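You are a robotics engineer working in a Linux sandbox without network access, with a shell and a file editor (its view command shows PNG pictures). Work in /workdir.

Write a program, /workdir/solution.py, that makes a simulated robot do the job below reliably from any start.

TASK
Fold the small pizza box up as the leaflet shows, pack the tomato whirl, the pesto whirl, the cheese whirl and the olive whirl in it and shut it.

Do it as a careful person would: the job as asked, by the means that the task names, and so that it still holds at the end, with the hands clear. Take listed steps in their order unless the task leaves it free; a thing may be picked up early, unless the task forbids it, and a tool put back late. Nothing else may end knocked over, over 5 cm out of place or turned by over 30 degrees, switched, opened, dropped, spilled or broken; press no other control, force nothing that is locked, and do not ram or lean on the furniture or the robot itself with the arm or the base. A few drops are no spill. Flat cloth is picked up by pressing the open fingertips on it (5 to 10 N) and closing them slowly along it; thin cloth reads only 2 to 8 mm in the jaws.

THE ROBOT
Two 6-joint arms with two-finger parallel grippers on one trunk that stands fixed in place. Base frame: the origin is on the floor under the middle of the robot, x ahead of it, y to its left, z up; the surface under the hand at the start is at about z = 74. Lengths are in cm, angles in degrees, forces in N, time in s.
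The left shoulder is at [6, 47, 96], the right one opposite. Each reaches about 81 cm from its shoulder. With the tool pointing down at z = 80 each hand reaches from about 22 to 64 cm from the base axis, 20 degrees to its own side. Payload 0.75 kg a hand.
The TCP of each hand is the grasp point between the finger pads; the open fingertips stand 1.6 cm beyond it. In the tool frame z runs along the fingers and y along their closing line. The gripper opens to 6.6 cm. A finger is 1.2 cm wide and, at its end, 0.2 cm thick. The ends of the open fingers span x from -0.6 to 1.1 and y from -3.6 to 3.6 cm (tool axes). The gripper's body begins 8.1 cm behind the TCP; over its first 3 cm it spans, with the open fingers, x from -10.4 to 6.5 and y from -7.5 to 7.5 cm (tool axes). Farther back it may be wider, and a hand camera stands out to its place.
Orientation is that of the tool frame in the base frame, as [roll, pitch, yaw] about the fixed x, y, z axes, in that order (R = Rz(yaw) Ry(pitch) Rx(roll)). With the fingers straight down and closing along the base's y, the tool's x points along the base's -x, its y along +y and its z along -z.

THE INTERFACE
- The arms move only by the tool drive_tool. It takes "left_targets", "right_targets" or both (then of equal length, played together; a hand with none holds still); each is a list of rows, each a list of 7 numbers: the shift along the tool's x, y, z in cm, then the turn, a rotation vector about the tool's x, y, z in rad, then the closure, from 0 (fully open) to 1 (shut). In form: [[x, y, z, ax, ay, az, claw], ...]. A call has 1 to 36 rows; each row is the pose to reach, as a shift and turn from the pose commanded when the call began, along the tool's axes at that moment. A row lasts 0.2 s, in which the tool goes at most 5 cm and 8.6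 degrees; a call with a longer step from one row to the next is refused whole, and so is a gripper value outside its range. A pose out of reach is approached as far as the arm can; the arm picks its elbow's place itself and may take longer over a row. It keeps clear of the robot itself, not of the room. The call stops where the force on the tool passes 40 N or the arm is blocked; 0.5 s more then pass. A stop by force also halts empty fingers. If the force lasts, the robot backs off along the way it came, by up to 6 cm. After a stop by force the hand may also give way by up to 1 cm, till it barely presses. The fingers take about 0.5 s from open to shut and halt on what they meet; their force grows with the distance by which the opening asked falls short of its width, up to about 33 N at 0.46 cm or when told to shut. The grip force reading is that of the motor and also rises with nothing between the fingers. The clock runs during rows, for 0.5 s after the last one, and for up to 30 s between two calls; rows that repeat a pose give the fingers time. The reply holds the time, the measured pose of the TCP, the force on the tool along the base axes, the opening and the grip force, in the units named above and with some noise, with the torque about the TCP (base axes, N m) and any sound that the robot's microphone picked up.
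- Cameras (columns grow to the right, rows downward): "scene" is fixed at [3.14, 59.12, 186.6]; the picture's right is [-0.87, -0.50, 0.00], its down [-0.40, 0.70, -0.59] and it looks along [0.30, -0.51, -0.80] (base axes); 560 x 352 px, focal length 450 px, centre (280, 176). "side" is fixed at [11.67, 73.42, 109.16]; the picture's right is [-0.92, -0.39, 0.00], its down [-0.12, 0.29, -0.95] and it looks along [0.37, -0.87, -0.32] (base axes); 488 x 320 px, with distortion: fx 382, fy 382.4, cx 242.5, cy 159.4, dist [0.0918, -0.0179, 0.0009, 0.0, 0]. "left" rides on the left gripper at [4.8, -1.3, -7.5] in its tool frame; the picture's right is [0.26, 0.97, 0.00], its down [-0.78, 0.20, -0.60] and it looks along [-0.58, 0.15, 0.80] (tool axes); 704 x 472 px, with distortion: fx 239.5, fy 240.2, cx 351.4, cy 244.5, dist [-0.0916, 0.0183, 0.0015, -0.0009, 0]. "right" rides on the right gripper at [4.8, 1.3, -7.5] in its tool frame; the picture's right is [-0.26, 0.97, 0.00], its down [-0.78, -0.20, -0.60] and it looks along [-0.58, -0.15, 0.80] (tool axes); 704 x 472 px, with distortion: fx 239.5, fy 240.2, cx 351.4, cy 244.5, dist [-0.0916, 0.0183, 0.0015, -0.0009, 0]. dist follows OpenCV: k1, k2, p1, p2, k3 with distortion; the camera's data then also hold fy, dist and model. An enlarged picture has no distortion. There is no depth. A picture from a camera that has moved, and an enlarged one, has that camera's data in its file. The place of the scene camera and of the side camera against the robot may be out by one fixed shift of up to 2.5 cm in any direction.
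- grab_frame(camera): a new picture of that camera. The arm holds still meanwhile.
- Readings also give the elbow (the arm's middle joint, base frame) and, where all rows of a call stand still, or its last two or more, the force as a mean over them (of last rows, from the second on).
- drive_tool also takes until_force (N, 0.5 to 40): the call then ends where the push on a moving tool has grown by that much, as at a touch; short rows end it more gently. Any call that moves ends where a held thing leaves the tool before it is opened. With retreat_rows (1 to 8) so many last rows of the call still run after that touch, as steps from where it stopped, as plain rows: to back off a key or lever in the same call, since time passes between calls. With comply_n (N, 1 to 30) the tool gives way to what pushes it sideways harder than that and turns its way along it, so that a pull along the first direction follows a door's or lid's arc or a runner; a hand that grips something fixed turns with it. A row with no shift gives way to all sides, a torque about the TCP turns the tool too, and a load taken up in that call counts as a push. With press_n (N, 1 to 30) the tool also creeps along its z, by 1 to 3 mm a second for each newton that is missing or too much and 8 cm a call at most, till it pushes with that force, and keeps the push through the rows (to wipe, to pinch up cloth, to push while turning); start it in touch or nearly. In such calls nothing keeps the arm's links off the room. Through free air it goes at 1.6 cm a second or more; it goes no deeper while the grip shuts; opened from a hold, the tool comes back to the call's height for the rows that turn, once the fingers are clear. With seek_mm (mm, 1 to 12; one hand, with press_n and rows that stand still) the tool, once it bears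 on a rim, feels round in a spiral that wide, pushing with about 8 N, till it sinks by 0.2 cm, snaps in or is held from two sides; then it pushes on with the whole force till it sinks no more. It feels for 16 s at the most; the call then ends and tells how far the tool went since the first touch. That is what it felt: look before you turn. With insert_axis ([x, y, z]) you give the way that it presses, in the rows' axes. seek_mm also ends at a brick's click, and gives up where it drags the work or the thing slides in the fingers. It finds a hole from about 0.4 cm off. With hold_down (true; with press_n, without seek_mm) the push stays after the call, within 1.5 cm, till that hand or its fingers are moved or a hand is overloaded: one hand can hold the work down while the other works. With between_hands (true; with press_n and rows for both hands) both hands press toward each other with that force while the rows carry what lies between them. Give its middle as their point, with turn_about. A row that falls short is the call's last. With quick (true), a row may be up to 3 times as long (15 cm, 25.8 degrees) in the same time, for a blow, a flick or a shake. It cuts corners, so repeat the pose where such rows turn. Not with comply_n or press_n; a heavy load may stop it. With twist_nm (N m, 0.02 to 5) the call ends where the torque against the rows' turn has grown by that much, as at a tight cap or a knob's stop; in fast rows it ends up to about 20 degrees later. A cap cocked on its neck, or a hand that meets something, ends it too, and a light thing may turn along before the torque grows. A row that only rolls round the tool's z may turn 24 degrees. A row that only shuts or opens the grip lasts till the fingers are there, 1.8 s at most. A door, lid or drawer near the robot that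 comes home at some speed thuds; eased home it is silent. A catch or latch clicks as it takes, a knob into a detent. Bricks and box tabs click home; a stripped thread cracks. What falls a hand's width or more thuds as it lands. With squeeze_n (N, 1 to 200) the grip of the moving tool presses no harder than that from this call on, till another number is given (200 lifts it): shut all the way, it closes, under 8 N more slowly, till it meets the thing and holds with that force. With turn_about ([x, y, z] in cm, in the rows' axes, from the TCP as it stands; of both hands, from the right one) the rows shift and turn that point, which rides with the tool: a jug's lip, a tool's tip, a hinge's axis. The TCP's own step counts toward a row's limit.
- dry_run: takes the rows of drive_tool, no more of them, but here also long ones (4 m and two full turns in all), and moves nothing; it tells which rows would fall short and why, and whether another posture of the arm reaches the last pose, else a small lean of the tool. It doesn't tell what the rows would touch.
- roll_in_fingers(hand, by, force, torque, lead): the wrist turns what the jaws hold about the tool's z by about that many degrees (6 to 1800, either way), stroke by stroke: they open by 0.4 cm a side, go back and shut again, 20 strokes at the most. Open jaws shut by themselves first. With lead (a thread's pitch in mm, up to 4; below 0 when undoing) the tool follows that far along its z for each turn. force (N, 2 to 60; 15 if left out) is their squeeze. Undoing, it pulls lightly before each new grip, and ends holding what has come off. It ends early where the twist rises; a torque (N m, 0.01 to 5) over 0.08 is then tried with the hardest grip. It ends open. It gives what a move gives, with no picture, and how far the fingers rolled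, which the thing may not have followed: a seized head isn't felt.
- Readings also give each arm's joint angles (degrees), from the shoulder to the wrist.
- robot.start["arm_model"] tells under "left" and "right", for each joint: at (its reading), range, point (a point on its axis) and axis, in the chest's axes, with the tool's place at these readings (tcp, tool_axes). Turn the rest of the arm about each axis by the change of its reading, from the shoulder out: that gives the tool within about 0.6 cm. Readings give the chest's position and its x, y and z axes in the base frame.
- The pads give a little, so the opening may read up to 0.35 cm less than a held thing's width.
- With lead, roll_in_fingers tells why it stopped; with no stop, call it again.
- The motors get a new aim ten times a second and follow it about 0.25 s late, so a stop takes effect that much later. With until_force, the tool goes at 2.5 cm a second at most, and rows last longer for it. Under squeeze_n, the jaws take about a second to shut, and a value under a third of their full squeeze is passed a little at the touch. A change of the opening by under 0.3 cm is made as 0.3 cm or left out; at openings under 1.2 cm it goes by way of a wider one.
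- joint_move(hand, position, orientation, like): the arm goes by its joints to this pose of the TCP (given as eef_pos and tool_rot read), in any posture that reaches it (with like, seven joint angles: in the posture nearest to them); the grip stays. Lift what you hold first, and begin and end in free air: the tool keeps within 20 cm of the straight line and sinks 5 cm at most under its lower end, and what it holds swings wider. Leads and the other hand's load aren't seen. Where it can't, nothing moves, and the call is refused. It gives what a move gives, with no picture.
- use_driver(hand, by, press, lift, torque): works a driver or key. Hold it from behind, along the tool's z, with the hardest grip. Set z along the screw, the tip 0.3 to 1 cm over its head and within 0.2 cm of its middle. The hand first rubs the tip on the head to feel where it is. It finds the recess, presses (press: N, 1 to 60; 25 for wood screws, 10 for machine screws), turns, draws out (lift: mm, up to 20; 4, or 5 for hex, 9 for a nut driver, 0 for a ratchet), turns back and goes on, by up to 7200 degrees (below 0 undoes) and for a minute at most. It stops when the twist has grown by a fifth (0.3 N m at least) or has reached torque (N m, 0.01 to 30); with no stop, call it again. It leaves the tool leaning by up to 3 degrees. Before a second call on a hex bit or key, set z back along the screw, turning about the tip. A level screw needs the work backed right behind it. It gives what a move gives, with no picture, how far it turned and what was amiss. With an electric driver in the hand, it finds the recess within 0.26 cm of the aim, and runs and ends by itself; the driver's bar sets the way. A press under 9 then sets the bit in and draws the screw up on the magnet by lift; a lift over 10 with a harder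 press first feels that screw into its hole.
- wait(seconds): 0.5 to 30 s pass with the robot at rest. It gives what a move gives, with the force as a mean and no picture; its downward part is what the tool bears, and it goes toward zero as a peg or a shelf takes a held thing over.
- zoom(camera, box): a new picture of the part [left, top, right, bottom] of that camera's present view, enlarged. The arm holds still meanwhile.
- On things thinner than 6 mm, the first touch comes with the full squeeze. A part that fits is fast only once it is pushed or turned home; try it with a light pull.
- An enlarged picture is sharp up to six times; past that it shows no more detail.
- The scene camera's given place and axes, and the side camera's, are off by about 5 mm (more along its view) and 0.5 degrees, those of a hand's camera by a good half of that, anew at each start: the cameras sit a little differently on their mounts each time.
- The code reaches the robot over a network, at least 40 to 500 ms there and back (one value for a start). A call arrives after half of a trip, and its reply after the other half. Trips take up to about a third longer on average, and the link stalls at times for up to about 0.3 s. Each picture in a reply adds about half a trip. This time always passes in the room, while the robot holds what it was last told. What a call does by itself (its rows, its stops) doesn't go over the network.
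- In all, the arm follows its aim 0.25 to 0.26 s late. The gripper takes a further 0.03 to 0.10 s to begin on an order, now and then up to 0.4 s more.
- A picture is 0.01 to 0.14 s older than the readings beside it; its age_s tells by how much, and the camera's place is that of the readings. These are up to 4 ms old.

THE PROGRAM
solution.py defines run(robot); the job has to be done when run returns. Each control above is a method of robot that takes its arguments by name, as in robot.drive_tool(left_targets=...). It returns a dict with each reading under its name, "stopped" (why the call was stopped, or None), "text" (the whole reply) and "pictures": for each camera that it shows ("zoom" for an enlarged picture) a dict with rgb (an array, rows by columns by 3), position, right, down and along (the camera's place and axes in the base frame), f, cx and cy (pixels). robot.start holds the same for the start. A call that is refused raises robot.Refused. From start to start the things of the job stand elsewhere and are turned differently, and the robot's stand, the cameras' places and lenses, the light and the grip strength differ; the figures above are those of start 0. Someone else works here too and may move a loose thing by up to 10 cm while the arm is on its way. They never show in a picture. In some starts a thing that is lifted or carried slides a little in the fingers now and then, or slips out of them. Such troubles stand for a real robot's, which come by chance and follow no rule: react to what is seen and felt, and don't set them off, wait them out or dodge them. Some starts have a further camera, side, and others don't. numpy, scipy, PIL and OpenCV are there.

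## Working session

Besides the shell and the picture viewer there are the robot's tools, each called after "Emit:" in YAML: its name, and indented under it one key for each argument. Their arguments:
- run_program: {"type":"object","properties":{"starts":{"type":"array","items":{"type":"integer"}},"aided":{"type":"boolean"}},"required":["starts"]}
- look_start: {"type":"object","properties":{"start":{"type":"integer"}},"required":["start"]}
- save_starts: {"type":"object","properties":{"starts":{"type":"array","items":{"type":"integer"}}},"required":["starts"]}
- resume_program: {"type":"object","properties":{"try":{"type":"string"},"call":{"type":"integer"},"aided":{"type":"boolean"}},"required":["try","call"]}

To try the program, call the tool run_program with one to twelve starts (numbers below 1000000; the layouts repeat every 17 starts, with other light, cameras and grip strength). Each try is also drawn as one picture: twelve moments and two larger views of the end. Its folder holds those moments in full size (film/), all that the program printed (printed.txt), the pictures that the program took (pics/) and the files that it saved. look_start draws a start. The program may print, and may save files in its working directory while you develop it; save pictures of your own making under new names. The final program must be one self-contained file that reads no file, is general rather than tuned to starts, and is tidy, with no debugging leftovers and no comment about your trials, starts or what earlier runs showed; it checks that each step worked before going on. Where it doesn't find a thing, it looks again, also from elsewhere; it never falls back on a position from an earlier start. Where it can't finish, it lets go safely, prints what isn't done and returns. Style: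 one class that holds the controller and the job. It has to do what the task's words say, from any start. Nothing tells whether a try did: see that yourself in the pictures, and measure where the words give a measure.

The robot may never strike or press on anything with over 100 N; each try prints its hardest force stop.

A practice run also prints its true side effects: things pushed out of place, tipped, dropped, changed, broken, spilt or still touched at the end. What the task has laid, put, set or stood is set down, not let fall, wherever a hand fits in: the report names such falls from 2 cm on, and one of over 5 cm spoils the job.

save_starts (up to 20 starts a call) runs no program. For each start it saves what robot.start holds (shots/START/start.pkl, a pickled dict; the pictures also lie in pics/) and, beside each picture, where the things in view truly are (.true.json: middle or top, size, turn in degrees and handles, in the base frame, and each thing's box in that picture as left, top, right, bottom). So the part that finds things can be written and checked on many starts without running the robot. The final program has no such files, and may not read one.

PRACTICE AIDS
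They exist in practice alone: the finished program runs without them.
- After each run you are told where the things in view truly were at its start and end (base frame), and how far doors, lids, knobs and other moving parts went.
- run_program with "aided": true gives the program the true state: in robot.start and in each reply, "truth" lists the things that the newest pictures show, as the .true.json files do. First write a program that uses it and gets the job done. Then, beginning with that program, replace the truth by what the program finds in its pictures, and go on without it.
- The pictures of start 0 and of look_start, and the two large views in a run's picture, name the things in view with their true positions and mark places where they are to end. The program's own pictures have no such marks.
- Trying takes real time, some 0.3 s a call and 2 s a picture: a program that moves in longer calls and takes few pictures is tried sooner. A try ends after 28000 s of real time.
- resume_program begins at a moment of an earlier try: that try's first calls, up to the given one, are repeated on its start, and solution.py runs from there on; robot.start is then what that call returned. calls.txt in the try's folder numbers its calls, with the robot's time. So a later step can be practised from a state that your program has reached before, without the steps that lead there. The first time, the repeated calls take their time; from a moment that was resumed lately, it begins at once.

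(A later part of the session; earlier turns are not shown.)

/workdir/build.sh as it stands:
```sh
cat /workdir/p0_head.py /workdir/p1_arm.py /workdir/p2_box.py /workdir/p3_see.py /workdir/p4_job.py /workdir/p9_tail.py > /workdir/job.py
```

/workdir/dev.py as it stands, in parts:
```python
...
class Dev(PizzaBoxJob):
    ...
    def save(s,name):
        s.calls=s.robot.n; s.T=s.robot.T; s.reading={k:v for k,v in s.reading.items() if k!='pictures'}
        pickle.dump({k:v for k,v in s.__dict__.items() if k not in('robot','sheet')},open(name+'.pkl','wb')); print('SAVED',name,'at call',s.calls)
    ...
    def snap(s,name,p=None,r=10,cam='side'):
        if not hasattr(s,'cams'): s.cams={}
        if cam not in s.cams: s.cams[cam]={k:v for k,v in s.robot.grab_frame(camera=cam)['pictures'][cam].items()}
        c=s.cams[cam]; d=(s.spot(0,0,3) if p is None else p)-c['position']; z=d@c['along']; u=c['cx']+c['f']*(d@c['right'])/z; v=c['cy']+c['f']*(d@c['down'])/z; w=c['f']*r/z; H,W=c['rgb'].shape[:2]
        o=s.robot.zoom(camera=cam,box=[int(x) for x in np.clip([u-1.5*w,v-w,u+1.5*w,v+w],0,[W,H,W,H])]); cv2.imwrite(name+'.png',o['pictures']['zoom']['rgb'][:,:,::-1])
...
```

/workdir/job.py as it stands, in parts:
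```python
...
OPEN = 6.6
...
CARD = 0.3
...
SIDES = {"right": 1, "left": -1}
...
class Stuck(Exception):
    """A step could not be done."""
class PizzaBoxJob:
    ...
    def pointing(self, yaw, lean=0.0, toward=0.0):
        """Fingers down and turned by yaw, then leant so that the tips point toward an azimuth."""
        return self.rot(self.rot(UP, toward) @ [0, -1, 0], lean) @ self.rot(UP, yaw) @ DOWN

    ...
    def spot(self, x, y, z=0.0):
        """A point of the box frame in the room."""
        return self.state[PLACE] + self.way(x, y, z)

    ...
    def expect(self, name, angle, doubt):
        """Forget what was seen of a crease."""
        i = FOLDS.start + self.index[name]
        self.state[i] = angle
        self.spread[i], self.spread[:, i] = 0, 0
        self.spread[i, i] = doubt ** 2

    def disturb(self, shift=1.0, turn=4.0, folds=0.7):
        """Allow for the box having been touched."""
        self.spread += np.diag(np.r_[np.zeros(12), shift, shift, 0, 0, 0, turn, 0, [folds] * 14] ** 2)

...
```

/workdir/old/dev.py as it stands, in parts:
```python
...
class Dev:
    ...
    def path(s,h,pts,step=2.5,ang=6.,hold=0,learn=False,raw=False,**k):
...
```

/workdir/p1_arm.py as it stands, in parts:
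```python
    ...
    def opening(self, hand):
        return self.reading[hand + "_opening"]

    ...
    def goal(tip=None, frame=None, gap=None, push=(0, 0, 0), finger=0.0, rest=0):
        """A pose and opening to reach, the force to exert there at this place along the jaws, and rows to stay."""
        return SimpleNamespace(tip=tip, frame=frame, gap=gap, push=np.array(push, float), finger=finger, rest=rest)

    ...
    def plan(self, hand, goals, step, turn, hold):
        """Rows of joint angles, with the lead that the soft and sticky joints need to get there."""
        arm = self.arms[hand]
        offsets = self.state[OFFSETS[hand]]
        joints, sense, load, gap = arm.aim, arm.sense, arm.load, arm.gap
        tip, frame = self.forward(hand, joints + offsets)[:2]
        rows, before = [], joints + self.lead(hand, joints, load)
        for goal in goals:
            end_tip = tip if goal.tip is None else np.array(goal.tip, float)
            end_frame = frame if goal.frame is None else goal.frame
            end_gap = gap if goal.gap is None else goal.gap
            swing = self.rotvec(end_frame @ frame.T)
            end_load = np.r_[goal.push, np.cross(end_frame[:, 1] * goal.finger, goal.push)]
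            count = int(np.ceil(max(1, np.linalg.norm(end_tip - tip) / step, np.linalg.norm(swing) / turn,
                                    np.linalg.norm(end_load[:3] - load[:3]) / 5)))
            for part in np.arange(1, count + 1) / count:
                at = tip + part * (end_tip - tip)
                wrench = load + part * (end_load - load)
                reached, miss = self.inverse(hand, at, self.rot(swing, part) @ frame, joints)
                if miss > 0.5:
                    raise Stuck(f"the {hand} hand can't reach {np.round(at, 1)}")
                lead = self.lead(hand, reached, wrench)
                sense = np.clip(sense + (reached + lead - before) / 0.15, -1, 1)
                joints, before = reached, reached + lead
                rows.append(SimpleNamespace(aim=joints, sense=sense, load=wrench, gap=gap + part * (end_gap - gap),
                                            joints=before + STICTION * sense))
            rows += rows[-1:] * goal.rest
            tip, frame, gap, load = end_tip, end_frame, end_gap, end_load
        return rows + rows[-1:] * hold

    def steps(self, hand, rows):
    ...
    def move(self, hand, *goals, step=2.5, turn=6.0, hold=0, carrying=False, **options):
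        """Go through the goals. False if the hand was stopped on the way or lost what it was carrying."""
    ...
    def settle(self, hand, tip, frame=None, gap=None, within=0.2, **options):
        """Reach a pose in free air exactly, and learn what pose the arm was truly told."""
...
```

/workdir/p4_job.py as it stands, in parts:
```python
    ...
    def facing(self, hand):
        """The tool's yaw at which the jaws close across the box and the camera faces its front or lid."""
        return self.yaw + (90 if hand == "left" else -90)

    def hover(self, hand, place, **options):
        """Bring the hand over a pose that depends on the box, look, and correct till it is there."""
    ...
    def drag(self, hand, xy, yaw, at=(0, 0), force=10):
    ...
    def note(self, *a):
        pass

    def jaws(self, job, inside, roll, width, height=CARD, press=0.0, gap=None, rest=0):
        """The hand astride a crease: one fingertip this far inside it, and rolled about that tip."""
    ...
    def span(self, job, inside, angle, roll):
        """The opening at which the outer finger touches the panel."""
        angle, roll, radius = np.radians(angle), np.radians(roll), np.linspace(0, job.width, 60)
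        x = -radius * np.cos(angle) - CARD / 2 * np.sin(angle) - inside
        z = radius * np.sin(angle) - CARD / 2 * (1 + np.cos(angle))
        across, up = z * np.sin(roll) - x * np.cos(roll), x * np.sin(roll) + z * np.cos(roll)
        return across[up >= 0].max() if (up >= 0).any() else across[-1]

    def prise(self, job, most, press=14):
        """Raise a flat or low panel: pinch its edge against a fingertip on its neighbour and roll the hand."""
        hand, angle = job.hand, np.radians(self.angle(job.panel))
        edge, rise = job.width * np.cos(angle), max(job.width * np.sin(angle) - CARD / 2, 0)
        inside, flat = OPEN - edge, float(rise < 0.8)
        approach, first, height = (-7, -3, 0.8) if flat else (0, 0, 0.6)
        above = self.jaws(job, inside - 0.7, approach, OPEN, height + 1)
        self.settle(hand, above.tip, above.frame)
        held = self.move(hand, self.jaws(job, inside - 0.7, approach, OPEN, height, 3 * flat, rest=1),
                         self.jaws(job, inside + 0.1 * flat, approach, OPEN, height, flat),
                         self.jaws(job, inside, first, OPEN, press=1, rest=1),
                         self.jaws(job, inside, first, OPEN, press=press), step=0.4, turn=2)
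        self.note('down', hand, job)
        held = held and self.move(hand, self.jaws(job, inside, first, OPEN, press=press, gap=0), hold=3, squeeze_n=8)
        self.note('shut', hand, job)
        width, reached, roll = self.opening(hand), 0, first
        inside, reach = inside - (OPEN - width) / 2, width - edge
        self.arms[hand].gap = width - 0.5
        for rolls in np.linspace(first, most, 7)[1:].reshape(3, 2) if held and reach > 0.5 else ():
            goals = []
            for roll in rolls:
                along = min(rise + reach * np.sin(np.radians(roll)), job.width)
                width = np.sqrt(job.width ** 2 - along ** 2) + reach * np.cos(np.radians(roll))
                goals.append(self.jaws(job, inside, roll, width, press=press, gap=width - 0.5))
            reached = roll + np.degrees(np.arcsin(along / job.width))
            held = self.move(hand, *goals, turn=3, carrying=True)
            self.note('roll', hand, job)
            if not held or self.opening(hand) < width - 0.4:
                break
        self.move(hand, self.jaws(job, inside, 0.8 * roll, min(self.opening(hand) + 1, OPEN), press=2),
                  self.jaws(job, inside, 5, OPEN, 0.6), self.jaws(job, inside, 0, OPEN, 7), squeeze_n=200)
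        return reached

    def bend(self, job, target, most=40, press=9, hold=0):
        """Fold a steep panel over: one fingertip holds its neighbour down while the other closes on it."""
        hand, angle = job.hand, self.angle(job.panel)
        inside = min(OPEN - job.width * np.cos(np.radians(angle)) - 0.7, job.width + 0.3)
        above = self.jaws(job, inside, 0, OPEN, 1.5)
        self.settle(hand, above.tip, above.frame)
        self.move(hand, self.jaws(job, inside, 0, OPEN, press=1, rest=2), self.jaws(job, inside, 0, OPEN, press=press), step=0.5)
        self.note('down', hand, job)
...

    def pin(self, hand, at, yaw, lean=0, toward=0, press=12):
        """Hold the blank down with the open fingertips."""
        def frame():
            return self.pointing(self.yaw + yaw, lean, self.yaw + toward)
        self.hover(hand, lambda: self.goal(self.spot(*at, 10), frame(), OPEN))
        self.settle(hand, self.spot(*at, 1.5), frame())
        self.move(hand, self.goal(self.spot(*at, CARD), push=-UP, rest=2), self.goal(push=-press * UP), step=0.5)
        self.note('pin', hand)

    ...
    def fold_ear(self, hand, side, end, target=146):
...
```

Emit:
run_program:
  starts: [7]
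  aided: true

```text
start 7: the program ran to its end; ended at 186 s after 91 calls; force stops 1, the hardest at 40 N; side effects: wj box right side is still touched; picture: runs/036_start7/film.png
truly, at the start (base frame, cm): small pizza box middle [41.1, 7.8, 74.1], turned -177.0 degrees; tomato whirl middle [35.7, -35.6, 75.5], turned -81.0 degrees; small pizza box inside top [41.1, 7.7, 74.3], turned -177.0 degrees; pesto whirl middle [37.1, -44.1, 75.5], turned -11.0 degrees; cheese whirl middle [44.2, -34.2, 75.5], turned 59.0 degrees; olive whirl middle [45.6, -42.7, 75.5], turned 129.0 degrees; small pizza box right back ear middle [31.0, -3.9, 74.1], turned to 0.0 degrees (shut 90.0, open 0.0); small pizza box right side middle [30.4, 7.3, 74.1], turned to -0.0 degrees (shut 90.0, open 0.0); small pizza box back wall middle [41.7, -3.4, 74.1], turned to -0.0 degrees (shut 90.0, open 0.0); small pizza box right lid wing middle [32.6, -14.9, 74.1], turned to 0.0 degrees (shut 90.0, open 0.0); small pizza box lid middle [42.2, -14.1, 74.1], turned to 0.0 degrees (shut 90.0, open 0.0); small pizza box right front ear middle [29.8, 18.5, 74.1], turned to -0.0 degrees (shut 90.0, open 0.0); small pizza box left back ear middle [52.4, -2.8, 74.1], turned to 0.0 degrees (shut 90.0, open 0.0); small pizza box front wall middle [40.5, 19.0, 74.1], turned to -0.0 degrees (shut 90.0, open 0.0); small pizza box left side middle [51.8, 8.4, 74.1], turned to -0.0 degrees (shut 90.0, open 0.0); small baking tray middle [40.7, -39.2, 74.5], turned -81.0 degrees
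truly, at the end (base frame, cm): small pizza box middle [42.6, 15.4, 74.1], turned -178.0 degrees; tomato whirl middle [35.7, -35.6, 75.5], turned -81.0 degrees; small pizza box inside top [42.6, 15.2, 74.3], turned -178.0 degrees; pesto whirl middle [37.1, -44.1, 75.5], turned -11.0 degrees; cheese whirl middle [44.2, -34.2, 75.5], turned 59.0 degrees; olive whirl middle [45.6, -42.7, 75.5], turned 129.0 degrees; small pizza box right side middle [34.9, 15.1, 76.7], turned to 100.5 degrees (shut 90.0, open 0.0); small pizza box right front ear middle [34.5, 26.3, 76.7], turned to 0.0 degrees (shut 90.0, open 0.0); small pizza box front wall middle [42.2, 26.6, 74.2], turned to 0.4 degrees (shut 90.0, open 0.0); small pizza box right back ear middle [35.3, 3.9, 76.7], turned to 0.1 degrees (shut 90.0, open 0.0); small pizza box wall top middle [42.1, 29.5, 74.2], turned to -0.1 degrees (shut 90.0, open 0.0); small pizza box back wall middle [42.9, 4.1, 74.2], turned to 0.0 degrees (shut 90.0, open 0.0); small pizza box inner wall middle [42.0, 32.3, 74.2], turned to -0.1 degrees (shut 90.0, open 0.0); small pizza box left side middle [53.3, 15.7, 74.2], turned to 0.2 degrees (shut 90.0, open 0.0); small pizza box left front ear middle [52.9, 26.9, 74.2], turned to 0.1 degrees (shut 90.0, open 0.0); small pizza box left back ear middle [53.6, 4.5, 74.2], turned to 0.3 degrees (shut 90.0, open 0.0)
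truly, parts that move: small pizza box right back ear turns from 90 (shut) to 0 (open) degrees: 0 at the start, 0 to 0.1 on the way, 0.1 at the end; small pizza box right side turns from 90 (shut) to 0 (open) degrees: -0 at the start, -0 to 120.6 on the way, 100.5 at the end; small pizza box back wall turns from 90 (shut) to 0 (open) degrees: -0 at the start, -0 to 0.1 on the way, 0 at the end; small pizza box right lid wing turns from 90 (shut) to 0 (open) degrees: 0 at the start, 0 to 1.2 on the way, 1.1 at the end; small pizza box lid turns from 90 (shut) to 0 (open) degrees: 0 at the start, 0 to 0 on the way, 0 at the end; small pizza box right front ear turns from 90 (shut) to 0 (open) degrees: -0 at the start, -0 to -0 on the way, 0 at the end; small pizza box left back ear turns from 90 (shut) to 0 (open) degrees: 0 at the start, 0 to 0.3 on the way, 0.3 at the end; small pizza box front wall turns from 90 (shut) to 0 (open) degrees: -0 at the start, -0 to 0.5 on the way, 0.4 at the end
```

```bash
cd /workdir && ./lg 1 220
```

```text
/workdir/runs/036_start7/
 0 look l ok 67/113 s0 box 40.7,7.6,182 err(-0.4,-0.2,-1) 
 2 look l ok 76/123 s1 box 40.6,7.5,182 err(-0.5,-0.3,-1) 
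 4 look l ok 58/96 s0 box 40.7,7.4,182 err(-0.4,-0.4,-1) 
   8 drag l at [0.   0.3  0.38] err [0.   0.3  0.08] w 6.59/6.6 gf 0 F [ 11 -14   4] | 39.6,14.8,183  
 11 look l ok 70/113 s1 box 39.4,14.6,182 err(-0.3,-0.3,-1) 
 13 look l ok 59/95 s0 box 39.4,14.6,182 err(-0.3,-0.3,-1) 
   16 drag l at [0.14 0.33 0.35] err [0.14 0.33 0.05] w 6.57/6.6 gf 0 F [ 12 -14   3] | 39.4,15.7,182  
 19 look l ok 65/105 s1 box 39.1,15.5,181 err(-0.3,-0.3,-1) 
SAVED drag at call 19
 21 look l ok 82/136 s0 box 39.0,15.5,182 err(-0.4,-0.3,-0) 
   25 down l at [10.53 -1.94  0.19] err [0.59 0.06 0.07] w 6.6/6.6 gf 0 F [-7  0 28] | 39.4,15.8,182  
   26 shut l at [10.19 -1.89  0.23] err [0.25 0.11 0.1 ] w 5.92/0.0 gf 6 F [-4  1 24] | 39.4,15.8,182  
   27 roll l at [10.07 -1.95  0.92] err [0.17 0.05 0.11] w 5.86/5.4 gf 6 F [-12   9  28] | 39.4,15.8,182  rs=15
   28 roll l at [ 9.82 -1.98  1.5 ] err [0.14 0.02 0.06] w 5.73/5.3 gf 8 F [-12  10  21] | 39.4,15.8,182  rs=30
   29 roll l at [ 9.42 -1.99  2.08] err [0.11 0.01 0.09] w 5.55/5.2 gf 4 F [-14   8  22] | 39.4,15.8,182  rs=45
 32 look l ok 81/134 s0 box 39.3,15.5,182 err(-0.4,-0.3,-0) rs=17/18
   34 down l at [ 9.6  -1.9   0.34] err [-0.12  0.1   0.04] w 6.51/6.6 gf 0 F [ 4 -5 23] | 39.8,15.7,182  rs=18
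   35 shut l at [ 9.56 -1.88  0.34] err [-0.17  0.12  0.04] w 6.45/0.0 gf 7 F [ 3 -3 23] | 39.8,15.7,182  rs=18
   36 roll l at [ 9.29 -1.95  1.2 ] err [-0.23  0.05  0.04] w 6.16/5.8 gf 8 F [-8  8 20] | 39.8,15.7,182  rs=39
   37 roll l at [ 8.83 -1.93  1.9 ] err [-0.18  0.07  0.03] w 5.63/5.4 gf 4 F [-10   8  21] | 39.8,15.7,182  rs=60
   !! 38 ['stopped in row 6 (left hand): the held thing left the tool; the commanded pose is now the measured one']
   38 roll l at [ 8.66 -2.02  2.22] err [0. 0. 0.] w 4.78/5.0 gf 0 F [ 6 -2  2] | 40.6,15.6,181  rs=64
 41 look l ok 69/140 s3 box 41.0,15.3,182 err(-0.5,-0.3,-0) rs=35/35
 43 look l ok 74/144 s0 box 41.0,15.3,182 err(-0.5,-0.3,-0) 
   45 down l at [ 8.87 -2.01  0.34] err [-0.12 -0.01  0.04] w 6.53/6.6 gf 1 F [ 4 -6 20] | 41.6,15.5,182  rs=35
   46 shut l at [ 8.72 -2.04  0.34] err [-0.28 -0.04  0.04] w 6.0/0.0 gf 6 F [ 2 -1 19] | 41.5,15.6,182  rs=39
   47 roll l at [ 8.33 -2.11  1.09] err [-0.37 -0.11  0.01] w 5.28/5.1 gf 1 F [-5  6 17] | 41.5,15.6,182  rs=65
   48 roll l at [ 7.7  -2.1   1.59] err [-0.4  -0.1  -0.03] w 4.53/4.5 gf 0 F [-8  6 19] | 41.5,15.6,182  rs=87
 51 look l ok 71/145 s0 box 41.1,15.2,182 err(-0.5,-0.4,-0) rs=42/42
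   55 down l at [ 8.62 -1.75  0.32] err [-0.03  0.25  0.02] w 6.6/6.6 gf 0 F [ 6 -6 19] | 41.5,15.6,182  rs=42
   56 shut l at [ 8.22 -1.98  0.35] err [-0.43  0.02  0.05] w 5.22/0.0 gf 6 F [ 8 -5 18] | 41.2,15.7,182  rs=57
   57 roll l at [ 7.98 -1.99  1.01] err [-0.43  0.01  0.03] w 4.47/4.4 gf 2 F [-5  7 15] | 41.1,15.8,182  rs=80
 60 look l ok 71/142 s0 box 40.8,15.3,182 err(-0.5,-0.4,-0) rs=43/42
   63 down l at [ 8.57 -2.03  0.33] err [-0.03 -0.02  0.03] w 6.59/6.6 gf 0 F [ 4 -4 22] | 41.3,15.7,182  rs=42
   64 shut l at [ 8.17 -2.2   0.33] err [-0.43 -0.2   0.03] w 5.21/0.0 gf 6 F [ 8 -4 19] | 41.0,15.8,182  rs=57
   65 roll l at [ 7.83 -2.23  1.  ] err [-0.52 -0.23  0.02] w 4.45/4.4 gf 2 F [-6 10 18] | 40.9,15.8,182  rs=81
 68 look l ok 71/141 s0 box 40.6,15.3,182 err(-0.5,-0.4,-0) rs=43/43
   71 down l at [ 8.64 -1.85  0.37] err [0.05 0.15 0.07] w 6.53/6.6 gf 0 F [ 0 -1 22] | 41.1,15.7,182  rs=43
   72 shut l at [ 8.14 -2.01  0.33] err [-0.46 -0.01  0.03] w 5.11/0.0 gf 6 F [ 5  1 19] | 40.9,15.8,182  rs=58
   73 roll l at [ 7.82 -2.02  0.96] err [-0.55 -0.02 -0.01] w 4.4/4.3 gf 2 F [-5  7 16] | 40.8,15.8,182  rs=81
 76 look l ok 71/141 s0 box 40.5,15.3,182 err(-0.5,-0.4,-0) rs=43/43
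   79 down l at [ 8.59 -2.01  0.32] err [ 0.01 -0.01  0.02] w 6.54/6.6 gf 0 F [ 0  1 26] | 41.0,15.6,182  rs=43
   80 shut l at [ 8.17 -2.05  0.36] err [-0.4  -0.05  0.06] w 5.38/0.0 gf 6 F [ 4  0 20] | 40.9,15.7,182  rs=53
   81 roll l at [ 7.78 -2.06  1.  ] err [-0.51 -0.06  0.01] w 4.63/4.5 gf 3 F [-3  6 16] | 40.8,15.7,182  rs=77
   82 roll l at [ 7.26 -2.11  1.4 ] err [-0.43 -0.11 -0.03] w 3.91/3.8 gf 0 F [-8  6 19] | 40.8,15.7,182  rs=98
   83 roll l at [ 6.66 -2.14  1.48] err [-0.36 -0.14 -0.08] w 2.77/2.9 gf 0 F [-11   8  21] | 40.8,15.7,182  rs=121
 86 look l ok 72/137 s0 box 40.6,15.2,182 err(-0.5,-0.4,0) rs=60/61
   88 down l at [ 8.05 -2.07  0.31] err [-0.06 -0.07  0.01] w 6.59/6.6 gf 0 F [ 3 -2 17] | 41.1,15.6,182  rs=61
   89 bend l at [ 7.04 -2.12  1.31] err [ 0.05 -0.12  0.04] w 4.68/4.8 gf 0 F [-13  10  16] | 40.9,15.6,182  rs=92
   90 bend l at [ 6.08 -2.12  1.13] err [ 0.35 -0.12  0.06] w 2.25/2.4 gf 0 F [-20  12  19] | 42.2,15.5,182  rs=115
   !! 91 ['stopped in row 3 (left hand): the force on the tool passed its limit at 40 N (the readings are from after the ']
Traceback (most recent call last):
  File "/workdir/dev.py", line 59, in run
    try: f(robot)
  File "solution.py", line 11, in run
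    d.fold(job,78,152,hold=20*(k<0))
  File "/workdir/job.py", line 751, in fold
    raise Stuck(f"the {job.panel} doesn't stay up")
job.Stuck: the right side doesn't stay up
```

View /workdir/runs/036_start7/film.png

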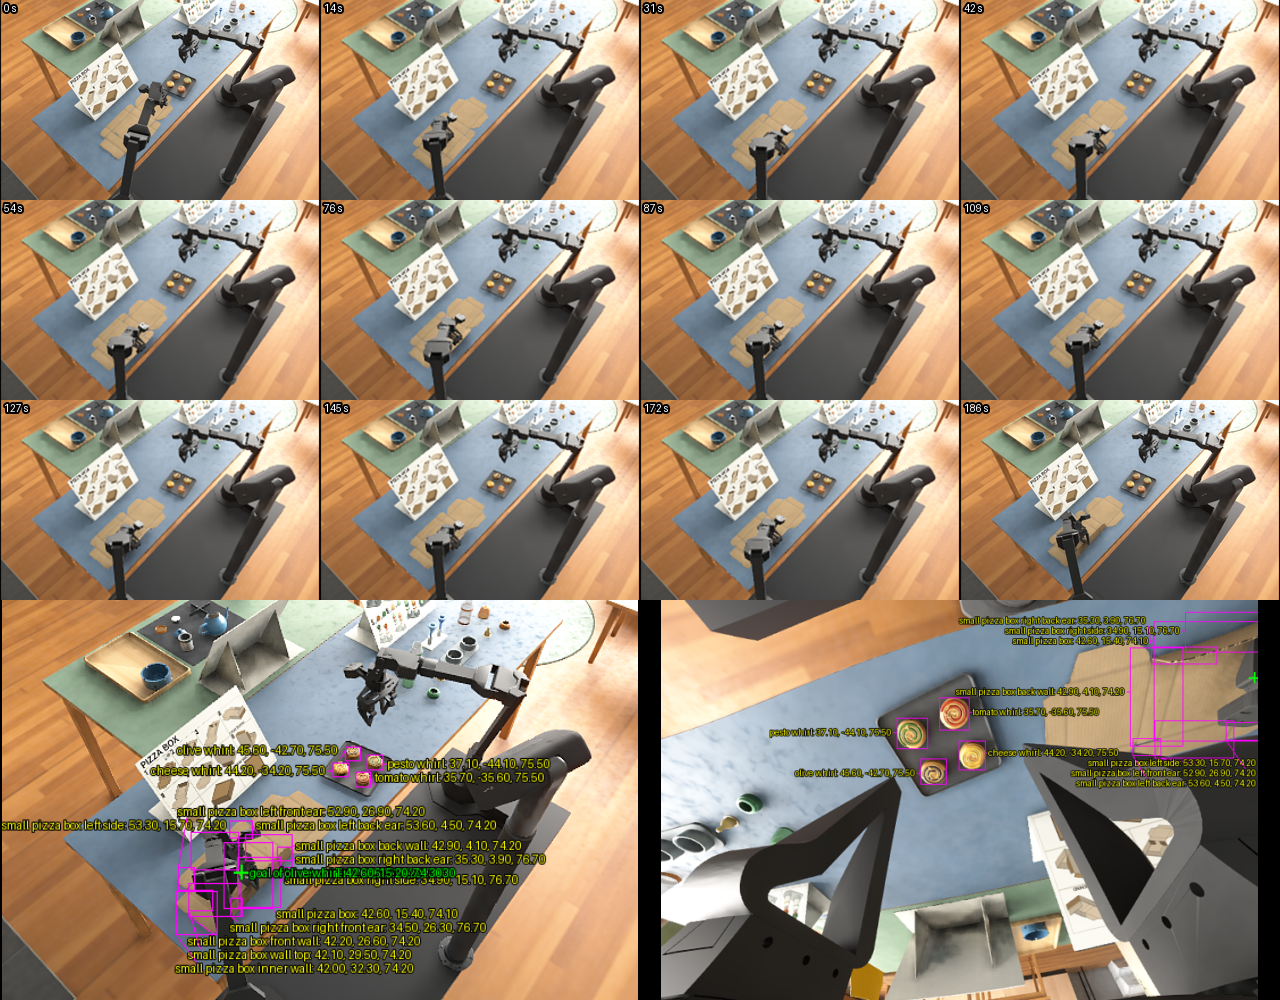

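```bash
cd /workdir && ls runs/036_start7 | grep -v '^v0' ; tail -4 runs/036_start7/calls.txt | cut -c1-600; python3 - <<'E'
import pickle
s=pickle.load(open('/workdir/shots/7/start.pkl','rb'))
m=s['arm_model']['left']
print(m['range'])
E
```

```text
calls.txt
drag.pkl
film
film.png
log.txt
pics
printed.txt
solution.py
88 177.3 s drive_tool
89 180.9 s drive_tool
90 184.3 s drive_tool
91 185.7 s drive_tool
[[-175.0, 175.0], [-104.0, 70.0], [0.0, 0.0], [2.0, 178.0], [-175.0, 175.0], [-105.0, 126.0], [-175.0, 175.0]]
```

```bash
cd /workdir && python3 - <<'E'
import re
s=open('p1_arm.py').read()
s=s.replace('''        return rows + rows[-1:] * hold
''','''        rows += rows[-1:] * max(hold, gap != arm.gap)
        gaps = [arm.gap] + [row.gap for row in rows]
        return [SimpleNamespace(**{**vars(row), "gap": late}) for row, late in zip(rows, gaps)]
''')
s=s.replace("rows += rows[-1:] * max(hold, gap != arm.gap)","rows += rows[-1:] * max(hold, int(gap != arm.gap))")
open('p1_arm.py','w').write(s)
s=open('p4_job.py').read()
a=s.index("    def prise("); b=s.index("    def pin(")
s=s[:a]+'''    def prise(self, job, most, press=14):
        """Raise a flat or low panel: pinch its edge against a fingertip on its neighbour and roll the hand."""
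        hand, angle = job.hand, np.radians(self.angle(*job.creases))
        edge, rise = job.width * np.cos(angle), max(job.width * np.sin(angle) - CARD / 2, 0)
        inside, flat = OPEN - edge, float(rise < 0.8)
        approach, first, height = (-7, -3, 0.8) if flat else (0, 0, 0.6)
        above = self.jaws(job, inside - 0.7, approach, OPEN, height + 1)
        self.settle(hand, above.tip, above.frame)
        held = self.move(hand, self.jaws(job, inside - 0.7, approach, OPEN, height, 3 * flat, rest=1),
                         self.jaws(job, inside + 0.1 * flat, approach, OPEN, height, flat),
                         self.jaws(job, inside, first, OPEN, press=1, rest=1),
                         self.jaws(job, inside, first, OPEN, press=press), step=0.4, turn=2)
        self.note('down', hand, job)
        held = held and self.move(hand, self.jaws(job, inside, first, OPEN, press=press, gap=0), hold=3, squeeze_n=8)
        self.note('shut', hand, job)
        width, reached, roll = self.opening(hand), 0, first
        inside, reach = inside - (OPEN - width) / 2, width - edge
        self.arms[hand].gap = width - 0.5
        for rolls in np.linspace(first, most, 7)[1:].reshape(3, 2) if held and reach > 0.2 else ():
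            goals = []
            for roll in rolls:
                along = min(rise + reach * np.sin(np.radians(roll)), job.width)
                width = np.sqrt(job.width ** 2 - along ** 2) + reach * np.cos(np.radians(roll))
                goals.append(self.jaws(job, inside, roll, width, press=press, gap=width - 0.5))
            reached = roll + np.degrees(np.arcsin(along / job.width))
            held = self.move(hand, *goals, turn=3, carrying=True)
            self.note('roll', hand, job)
            if not held or (flat and self.opening(hand) < width - 0.45):
                break
        self.let_go(job, inside, roll)
        return reached

    def let_go(self, job, inside, roll):
        """Open the jaws about the inner fingertip, so that the panel springs back freely, and lift the hand."""
        width = self.opening(job.hand)
        for _ in range(3):
            if self.move(job.hand, self.jaws(job, inside, roll, width, press=4),
                         self.jaws(job, inside, 0.6 * roll, OPEN, press=3), self.jaws(job, inside, 0.2 * roll, OPEN, 0.5),
                         self.jaws(job, inside, 0, OPEN, 7), step=1.5, turn=5, squeeze_n=200):
                return
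        raise Stuck(f"the {job.hand} hand is caught")

    def bend(self, job, target, most=40, press=(12, 18)):
        """Fold a steep panel over: one fingertip holds its neighbour down while the other closes on it."""
        hand, angle = job.hand, self.angle(*job.creases)
        inside = min(OPEN - job.width * np.cos(np.radians(angle)) - 0.6, job.width + 0.3)
        above = self.jaws(job, inside, 0, OPEN, 1.5)
        self.settle(hand, above.tip, above.frame)
        self.move(hand, self.jaws(job, inside, 0, OPEN, press=1, rest=2), self.jaws(job, inside, 0, OPEN, press=press[0]), step=0.5)
        self.note('down', hand, job)
        goals = []
        for bent in np.linspace(angle, target, 16):
            roll = np.clip(0.8 * (bent - max(angle, 65)), 0, most)
            goals.append(self.jaws(job, inside, roll, self.span(job, inside, bent, roll), press=np.interp(bent, (80, 130), press)))
        for k in range(0, 16, 4):
            done = self.move(hand, *goals[k:k + 4], turn=4, squeeze_n=200)
            self.note('bend', hand, job)
            if not done:
                break
        self.let_go(job, inside, roll)

    def fold(self, job, rest, target, **k):
        """Crease a panel that lies beside a flat one, in stages, till it stays at about this angle."""
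        for _ in range(9):
            self.hover(job.hand, lambda: self.jaws(job, 1.5, 0, OPEN, 9))
            angle = self.angle(*job.creases)
            if angle >= rest:
                return
            if angle < 50:
                reached = self.prise(job, 36 if angle < 12 else 40 if angle < 28 else 48)
            else:
                reached = min(target, 135 if angle < 64 else 180)
                self.bend(job, reached, **k)
            for crease in job.creases:
                self.expect(crease, (max(0.6 * reached - 8 * len(job.creases), angle) + angle) / 2 / len(job.creases), 15)
            self.disturb()
        raise Stuck(f"the {job.panel} doesn't stay up")

'''+s[b:]
open('p4_job.py','w').write(s)
E
sh build.sh
cat > solution.py <<'E'
import sys
sys.path.insert(0,'/workdir')
from dev import *
@guard
def run(robot):
    d=Dev(robot,'036_start7/drag.pkl')
    for side,k in SIDES.items():
        job=SimpleNamespace(hand='left',panel=side+' side',creases=[side+' side'],at=(8.15*k,-2),outer=-k,width=5.1)
        d.fold(job,78,155)
    d.save('sides')
    d.pin('right',(0,22),180)
    d.save('pin')
    for side in SIDES:
        d.fold_ear('left',side,-1,152)
    d.hover('left',lambda:d.goal(d.spot(0,-10,12),d.pointing(d.facing('left')),OPEN))
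    d.save('ears'); d.snap('ears',r=14)
E
```

```text
(no output)
```

Emit:
resume_program:
  try: "036_start7"
  call: 19
  aided: true

```text
start 7: the program ran to its end; ended at 181 s after 69 calls; force stops 2, the hardest at 40 N; side effects: none; picture: runs/037_start7/film.png
truly, at the start (base frame, cm): small pizza box middle [41.1, 7.8, 74.1], turned -177.0 degrees; tomato whirl middle [35.7, -35.6, 75.5], turned -81.0 degrees; small pizza box inside top [41.1, 7.7, 74.3], turned -177.0 degrees; pesto whirl middle [37.1, -44.1, 75.5], turned -11.0 degrees; cheese whirl middle [44.2, -34.2, 75.5], turned 59.0 degrees; olive whirl middle [45.6, -42.7, 75.5], turned 129.0 degrees; small pizza box right back ear middle [31.0, -3.9, 74.1], turned to 0.0 degrees (shut 90.0, open 0.0); small pizza box right side middle [30.4, 7.3, 74.1], turned to -0.0 degrees (shut 90.0, open 0.0); small pizza box back wall middle [41.7, -3.4, 74.1], turned to -0.0 degrees (shut 90.0, open 0.0); small pizza box right lid wing middle [32.6, -14.9, 74.1], turned to 0.0 degrees (shut 90.0, open 0.0); small pizza box lid middle [42.2, -14.1, 74.1], turned to 0.0 degrees (shut 90.0, open 0.0); small pizza box right front ear middle [29.8, 18.5, 74.1], turned to -0.0 degrees (shut 90.0, open 0.0); small pizza box left back ear middle [52.4, -2.8, 74.1], turned to 0.0 degrees (shut 90.0, open 0.0); small pizza box front wall middle [40.5, 19.0, 74.1], turned to -0.0 degrees (shut 90.0, open 0.0); small pizza box left side middle [51.8, 8.4, 74.1], turned to -0.0 degrees (shut 90.0, open 0.0); small baking tray middle [40.7, -39.2, 74.5], turned -81.0 degrees
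truly, at the end (base frame, cm): small pizza box middle [44.2, 14.6, 74.1], turned 178.0 degrees; tomato whirl middle [35.7, -35.6, 75.5], turned -81.0 degrees; small pizza box inside top [44.2, 14.5, 74.3], turned 178.0 degrees; pesto whirl middle [37.1, -44.1, 75.5], turned -11.0 degrees; cheese whirl middle [44.2, -34.2, 75.5], turned 59.0 degrees; olive whirl middle [45.6, -42.7, 75.5], turned 129.0 degrees; small pizza box left side middle [54.9, 14.3, 74.2], turned to 0.3 degrees (shut 90.0, open 0.0); small pizza box left front ear middle [55.3, 25.5, 74.2], turned to 0.1 degrees (shut 90.0, open 0.0); small pizza box left back ear middle [54.5, 3.1, 74.2], turned to 0.4 degrees (shut 90.0, open 0.0); small pizza box front wall middle [44.6, 25.8, 74.2], turned to 0.1 degrees (shut 90.0, open 0.0); small pizza box wall top middle [44.7, 28.7, 74.2], turned to -0.0 degrees (shut 90.0, open 0.0); small pizza box back wall middle [43.8, 3.4, 74.1], turned to -0.0 degrees (shut 90.0, open 0.0); small pizza box right side middle [35.6, 14.9, 76.7], turned to 80.9 degrees (shut 90.0, open 0.0); small pizza box inner wall middle [44.8, 31.6, 74.2], turned to 0.0 degrees (shut 90.0, open 0.0); small pizza box right front ear middle [35.7, 26.2, 76.6], turned to -5.4 degrees (shut 90.0, open 0.0); small pizza box right back ear middle [35.0, 3.8, 76.6], turned to -5.4 degrees (shut 90.0, open 0.0)
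truly, parts that move: small pizza box right back ear turns from 90 (shut) to 0 (open) degrees: 0 at the start, -19.9 to 0.1 on the way, -5.4 at the end; small pizza box right side turns from 90 (shut) to 0 (open) degrees: -0 at the start, -0 to 144.9 on the way, 80.9 at the end; small pizza box back wall turns from 90 (shut) to 0 (open) degrees: -0 at the start, -0 to 0.1 on the way, -0 at the end; small pizza box right lid wing turns from 90 (shut) to 0 (open) degrees: 0 at the start, 0 to 0.2 on the way, 0.2 at the end; small pizza box lid turns from 90 (shut) to 0 (open) degrees: 0 at the start, 0 to 0 on the way, 0 at the end; small pizza box right front ear turns from 90 (shut) to 0 (open) degrees: -0 at the start, -19.8 to -0 on the way, -5.4 at the end; small pizza box left back ear turns from 90 (shut) to 0 (open) degrees: 0 at the start, 0 to 0.5 on the way, 0.4 at the end; small pizza box front wall turns from 90 (shut) to 0 (open) degrees: -0 at the start, -0 to 0.1 on the way, 0.1 at the end
```

```bash
cd /workdir && ./lg 1 170 | grep -v ' roll \| down \| shut '
```

```text
/workdir/runs/037_start7/
 21 look l ok 82/136 s0 box 39.0,15.5,182 err(-0.4,-0.3,-0) 
 30 look l ok 82/135 s0 box 39.1,15.5,182 err(-0.4,-0.3,-0) rs=-1/0~4
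 40 look l ok 82/135 s1 box 39.7,15.4,182 err(-0.4,-0.3,-0) rs=19/19
   !! 46 ['stopped in row 7 (left hand): the held thing left the tool; the commanded pose is now the measured one']
 49 look l ok 78/145 s3 box 41.2,15.0,181 err(-0.5,-0.4,-0) rs=32/32
 58 look l ok 70/139 s1 box 41.5,15.0,181 err(-0.4,-0.3,-0) rs=53/54
   61 bend l at [ 7.95 -2.    0.5 ] err [0.16 0.   0.05] w 5.26/5.1 gf 0 F [-10   9  20] | 41.9,15.3,181  rs=61
   62 bend l at [ 7.35 -1.98  1.22] err [0.   0.02 0.11] w 4.47/4.5 gf 0 F [-12   9  20] | 41.9,15.3,181  rs=86
   63 bend l at [ 6.65 -1.99  1.5 ] err [-0.03  0.01  0.06] w 3.47/3.7 gf 0 F [-14   8  22] | 41.9,15.3,181  rs=111
   64 bend l at [ 6.35 -2.03  1.05] err [ 0.31 -0.03  0.07] w 1.9/2.1 gf 0 F [-16   6  27] | 41.9,15.3,181  rs=130
 67 look l ok 74/138 s1 box 42.2,14.8,180 err(-0.4,-0.4,-0) rs=69/70
   71 bend l at [ 6.65 -1.98  1.03] err [-0.08  0.02  0.05] w 5.72/5.7 gf 0 F [-10   8  18] | 42.6,15.2,180  rs=82
   72 bend l at [ 5.9  -1.94  1.67] err [-0.07  0.06  0.12] w 4.81/4.7 gf 0 F [-13   8  22] | 42.6,15.2,180  rs=106
   73 bend l at [ 5.02 -2.    1.4 ] err [-0.15  0.    0.09] w 3.0/3.2 gf 0 F [-16   7  26] | 42.6,15.2,180  rs=134
   !! 74 ['stopped in row 5 (left hand): the force on the tool passed its limit at 40 N (the readings are from after the ']
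   74 bend l at [ 5.18 -1.93  1.44] err [0. 0. 0.] w 1.69/1.9 gf 5 F [10 -6  4] | 42.7,15.1,180  rbe=-16 rs=143 rfe=-15
 77 look l ok 74/144 s1 box 42.8,14.5,178 err(-0.4,-0.4,-1) rs=76/79
   80 bend l at [ 6.15 -2.08  0.99] err [-0.04 -0.08  0.06] w 5.65/5.7 gf 0 F [-11  10  21] | 43.3,14.9,179  rs=88
   81 bend l at [ 5.39 -2.08  1.54] err [-0.1  -0.08  0.05] w 4.61/4.8 gf 0 F [-13   8  23] | 43.2,14.9,179  rs=112
   82 bend l at [ 4.63 -2.15  1.49] err [-0.1  -0.15  0.07] w 3.37/3.5 gf 0 F [-12   6  27] | 43.2,14.9,179  rs=134
   !! 83 ['stopped in row 5 (left hand): the force on the tool passed its limit at 40 N (the readings are from after the ']
   83 bend l at [ 4.63 -2.02  1.61] err [0. 0. 0.] w 1.47/2.2 gf 5 F [ 6 -4  6] | 43.6,14.7,179  rbe=-20 rs=145 rfe=-20
 86 look l ok 72/137 s1 box 43.8,14.3,178 err(-0.4,-0.3,-0) rs=82/81 rfe=0/-5 rbe=-0/-5
 88 look l ok 51/93 s1 box 43.9,14.2,178 err(-0.3,-0.4,-0) rfe=0/-5 rbe=-0/-5

    try: f(robot)
  File "solution.py", line 9, in run
    d.fold(job,78,155)
  File "/workdir/job.py", line 755, in fold
    reached = self.prise(job, 36 if angle < 12 else 40 if angle < 28 else 48)
  File "/workdir/job.py", line 693, in prise
    self.settle(hand, above.tip, above.frame)
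  File "/workdir/job.py", line 255, in settle
    if not self.move(hand, *goals, self.goal(tip, frame, gap), turn=8, **options):
  File "/workdir/job.py", line 227, in move
    queue = self.steps(hand, self.plan(hand, goals, step, turn, hold))
  File "/workdir/job.py", line 200, in plan
    raise Stuck(f"the {hand} hand can't reach {np.round(at, 1)}")
job.Stuck: the left hand can't reach [54.6 15.8 75.3]
```

```bash
cd /workdir && ./lg 1 170 | sed -n '3,21p'
```

```text
   25 down l at [10.64 -1.97  0.23] err [0.69 0.03 0.1 ] w 6.6/6.6 gf 0 F [-9  4 26] | 39.4,15.8,182  
   26 shut l at [10.49 -2.02  0.19] err [ 0.55 -0.02  0.07] w 6.23/0.0 gf 4 F [-8  2 33] | 39.3,15.9,182  
   27 roll l at [10.12 -2.02  0.85] err [ 0.23 -0.02  0.01] w 5.62/5.7 gf 0 F [-12  12  23] | 39.3,15.9,182  
 30 look l ok 82/135 s0 box 39.1,15.5,182 err(-0.4,-0.3,-0) rs=-1/0~4
   33 down l at [10.42 -2.07  0.19] err [ 0.48 -0.07  0.06] w 6.6/6.6 gf 1 F [ 2 -6 26] | 39.5,15.8,182  
   34 shut l at [10.34 -2.02  0.26] err [ 0.4  -0.02  0.13] w 6.07/0.0 gf 7 F [-3  0 22] | 39.3,15.8,182  
   35 roll l at [10.27 -2.04  0.93] err [ 0.38 -0.04  0.11] w 5.98/5.6 gf 9 F [-11   9  21] | 39.3,15.8,182  rs=16
   36 roll l at [ 9.98 -2.1   1.54] err [ 0.31 -0.1   0.07] w 5.85/5.5 gf 6 F [-13  10  22] | 39.3,15.8,182  rs=31
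   37 roll l at [ 9.49 -2.06  2.14] err [ 0.21 -0.06  0.12] w 5.64/5.4 gf 5 F [-15  10  22] | 39.4,15.8,182  rs=46
 40 look l ok 82/135 s1 box 39.7,15.4,182 err(-0.4,-0.3,-0) rs=19/19
   42 down l at [ 9.84 -2.06  0.37] err [ 0.16 -0.06  0.07] w 6.58/6.6 gf 0 F [ 2 -6 26] | 40.1,15.7,182  rs=19
   43 shut l at [ 9.7  -2.07  0.37] err [ 0.02 -0.07  0.07] w 6.28/0.0 gf 7 F [ 1  0 22] | 40.1,15.7,182  rs=19
   44 roll l at [ 9.45 -2.07  1.1 ] err [-0.09 -0.07  0.09] w 6.04/5.7 gf 6 F [-2  3 19] | 40.1,15.7,182  rs=37
   45 roll l at [ 9.14 -2.08  1.71] err [-0.05 -0.08  0.08] w 5.65/5.4 gf 5 F [-10   8  20] | 40.1,15.7,182  rs=54
   !! 46 ['stopped in row 7 (left hand): the held thing left the tool; the commanded pose is now the measured one']
   46 roll l at [ 8.98 -2.15  2.12] err [0. 0. 0.] w 4.98/5.1 gf 0 F [-6  4  4] | 41.1,15.6,181  rs=32
 49 look l ok 78/145 s3 box 41.2,15.0,181 err(-0.5,-0.4,-0) rs=32/32
   51 down l at [ 9.34 -2.    0.32] err [ 0.15 -0.    0.02] w 6.54/6.6 gf 0 F [-1 -1 23] | 41.7,15.4,181  rs=32
   52 shut l at [ 9.12 -2.04  0.29] err [-0.06 -0.04 -0.01] w 6.12/0.0 gf 6 F [ 4 -4 24] | 41.7,15.4,181  rs=32
```

```bash
cd /workdir
python3 - <<'E'
s=open('/workdir/p4_job.py').read()
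s=s.replace("36 if angle < 12 else 40 if angle < 28 else 48","41 if angle < 12 else 32 if angle < 22 else 46")
s=s.replace("min(target, 135 if angle < 64 else 180)","min(target, 135 if angle < 58 else 180)")
open('/workdir/p4_job.py','w').write(s)
E
sh build.sh
cat > solution.py <<'E'
import sys
sys.path.insert(0,'/workdir')
from dev import *
@guard
def run(robot):
    d=Dev(robot,'036_start7/drag.pkl')
    for side,k in list(SIDES.items())[::-1]:
        d.drag('left',(39,18),180)
        job=SimpleNamespace(hand='left',panel=side+' side',creases=[side+' side'],at=(8.15*k,-2),outer=-k,width=5.1)
        d.fold(job,75,149)
    d.drag('left',(39,16),180)
    d.save('sides')
    d.pin('right',(0,22),180)
    d.save('pin')
    for side in SIDES:
        d.fold_ear('left',side,-1,152)
    d.hover('left',lambda:d.goal(d.spot(0,-10,12),d.pointing(d.facing('left')),OPEN))
    d.save('ears'); d.snap('ears',r=14)
E
```

```text
(no output)
```

Emit:
resume_program:
  try: "036_start7"
  call: 19
  aided: true

```text
start 7: the program ran to its end; ended at 374 s after 153 calls; force stops 1, the hardest at 40 N; side effects: none; picture: runs/038_start7/film.png
truly, at the start (base frame, cm): small pizza box middle [41.1, 7.8, 74.1], turned -177.0 degrees; tomato whirl middle [35.7, -35.6, 75.5], turned -81.0 degrees; small pizza box inside top [41.1, 7.7, 74.3], turned -177.0 degrees; pesto whirl middle [37.1, -44.1, 75.5], turned -11.0 degrees; cheese whirl middle [44.2, -34.2, 75.5], turned 59.0 degrees; olive whirl middle [45.6, -42.7, 75.5], turned 129.0 degrees; small pizza box right back ear middle [31.0, -3.9, 74.1], turned to 0.0 degrees (shut 90.0, open 0.0); small pizza box right side middle [30.4, 7.3, 74.1], turned to -0.0 degrees (shut 90.0, open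 0.0); small pizza box back wall middle [41.7, -3.4, 74.1], turned to -0.0 degrees (shut 90.0, open 0.0); small pizza box right lid wing middle [32.6, -14.9, 74.1], turned to 0.0 degrees (shut 90.0, open 0.0); small pizza box lid middle [42.2, -14.1, 74.1], turned to 0.0 degrees (shut 90.0, open 0.0); small pizza box right front ear middle [29.8, 18.5, 74.1], turned to -0.0 degrees (shut 90.0, open 0.0); small pizza box left back ear middle [52.4, -2.8, 74.1], turned to 0.0 degrees (shut 90.0, open 0.0); small pizza box front wall middle [40.5, 19.0, 74.1], turned to -0.0 degrees (shut 90.0, open 0.0); small pizza box left side middle [51.8, 8.4, 74.1], turned to -0.0 degrees (shut 90.0, open 0.0); small baking tray middle [40.7, -39.2, 74.5], turned -81.0 degrees
truly, at the end (base frame, cm): small pizza box middle [44.5, 16.4, 74.1], turned 178.0 degrees; tomato whirl middle [35.7, -35.6, 75.5], turned -81.0 degrees; small pizza box inside top [44.5, 16.2, 74.3], turned 178.0 degrees; pesto whirl middle [37.1, -44.1, 75.5], turned -11.0 degrees; cheese whirl middle [44.2, -34.2, 75.5], turned 59.0 degrees; olive whirl middle [45.6, -42.7, 75.5], turned 129.0 degrees; small pizza box right side middle [35.8, 16.8, 76.7], turned to 77.5 degrees (shut 90.0, open 0.0); small pizza box right front ear middle [36.2, 28.0, 76.6], turned to -0.8 degrees (shut 90.0, open 0.0); small pizza box right back ear middle [35.3, 5.6, 76.6], turned to -0.7 degrees (shut 90.0, open 0.0); small pizza box front wall middle [44.9, 27.6, 74.2], turned to 0.2 degrees (shut 90.0, open 0.0); small pizza box wall top middle [45.1, 30.5, 74.2], turned to -0.0 degrees (shut 90.0, open 0.0); small pizza box back wall middle [44.0, 5.2, 74.1], turned to -0.0 degrees (shut 90.0, open 0.0); small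 pizza box left side middle [53.2, 16.1, 76.7], turned to 78.1 degrees (shut 90.0, open 0.0); small pizza box inner wall middle [45.2, 33.4, 74.2], turned to -0.0 degrees (shut 90.0, open 0.0); small pizza box left front ear middle [53.8, 27.3, 76.6], turned to -4.4 degrees (shut 90.0, open 0.0); small pizza box left back ear middle [52.9, 4.9, 76.6], turned to -4.4 degrees (shut 90.0, open 0.0)
truly, parts that move: small pizza box right back ear turns from 90 (shut) to 0 (open) degrees: 0 at the start, -10.3 to 0.3 on the way, -0.7 at the end; small pizza box right side turns from 90 (shut) to 0 (open) degrees: -0 at the start, -0 to 138.5 on the way, 77.5 at the end; small pizza box back wall turns from 90 (shut) to 0 (open) degrees: -0 at the start, -0 to 0.1 on the way, -0 at the end; small pizza box right lid wing turns from 90 (shut) to 0 (open) degrees: 0 at the start, 0 to 0 on the way, 0 at the end; small pizza box lid turns from 90 (shut) to 0 (open) degrees: 0 at the start, 0 to 0 on the way, 0 at the end; small pizza box right front ear turns from 90 (shut) to 0 (open) degrees: -0 at the start, -10.3 to 0.3 on the way, -0.8 at the end; small pizza box left back ear turns from 90 (shut) to 0 (open) degrees: 0 at the start, -14.7 to 0.2 on the way, -4.4 at the end; small pizza box front wall turns from 90 (shut) to 0 (open) degrees: -0 at the start, -0 to 0.3 on the way, 0.2 at the end
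```

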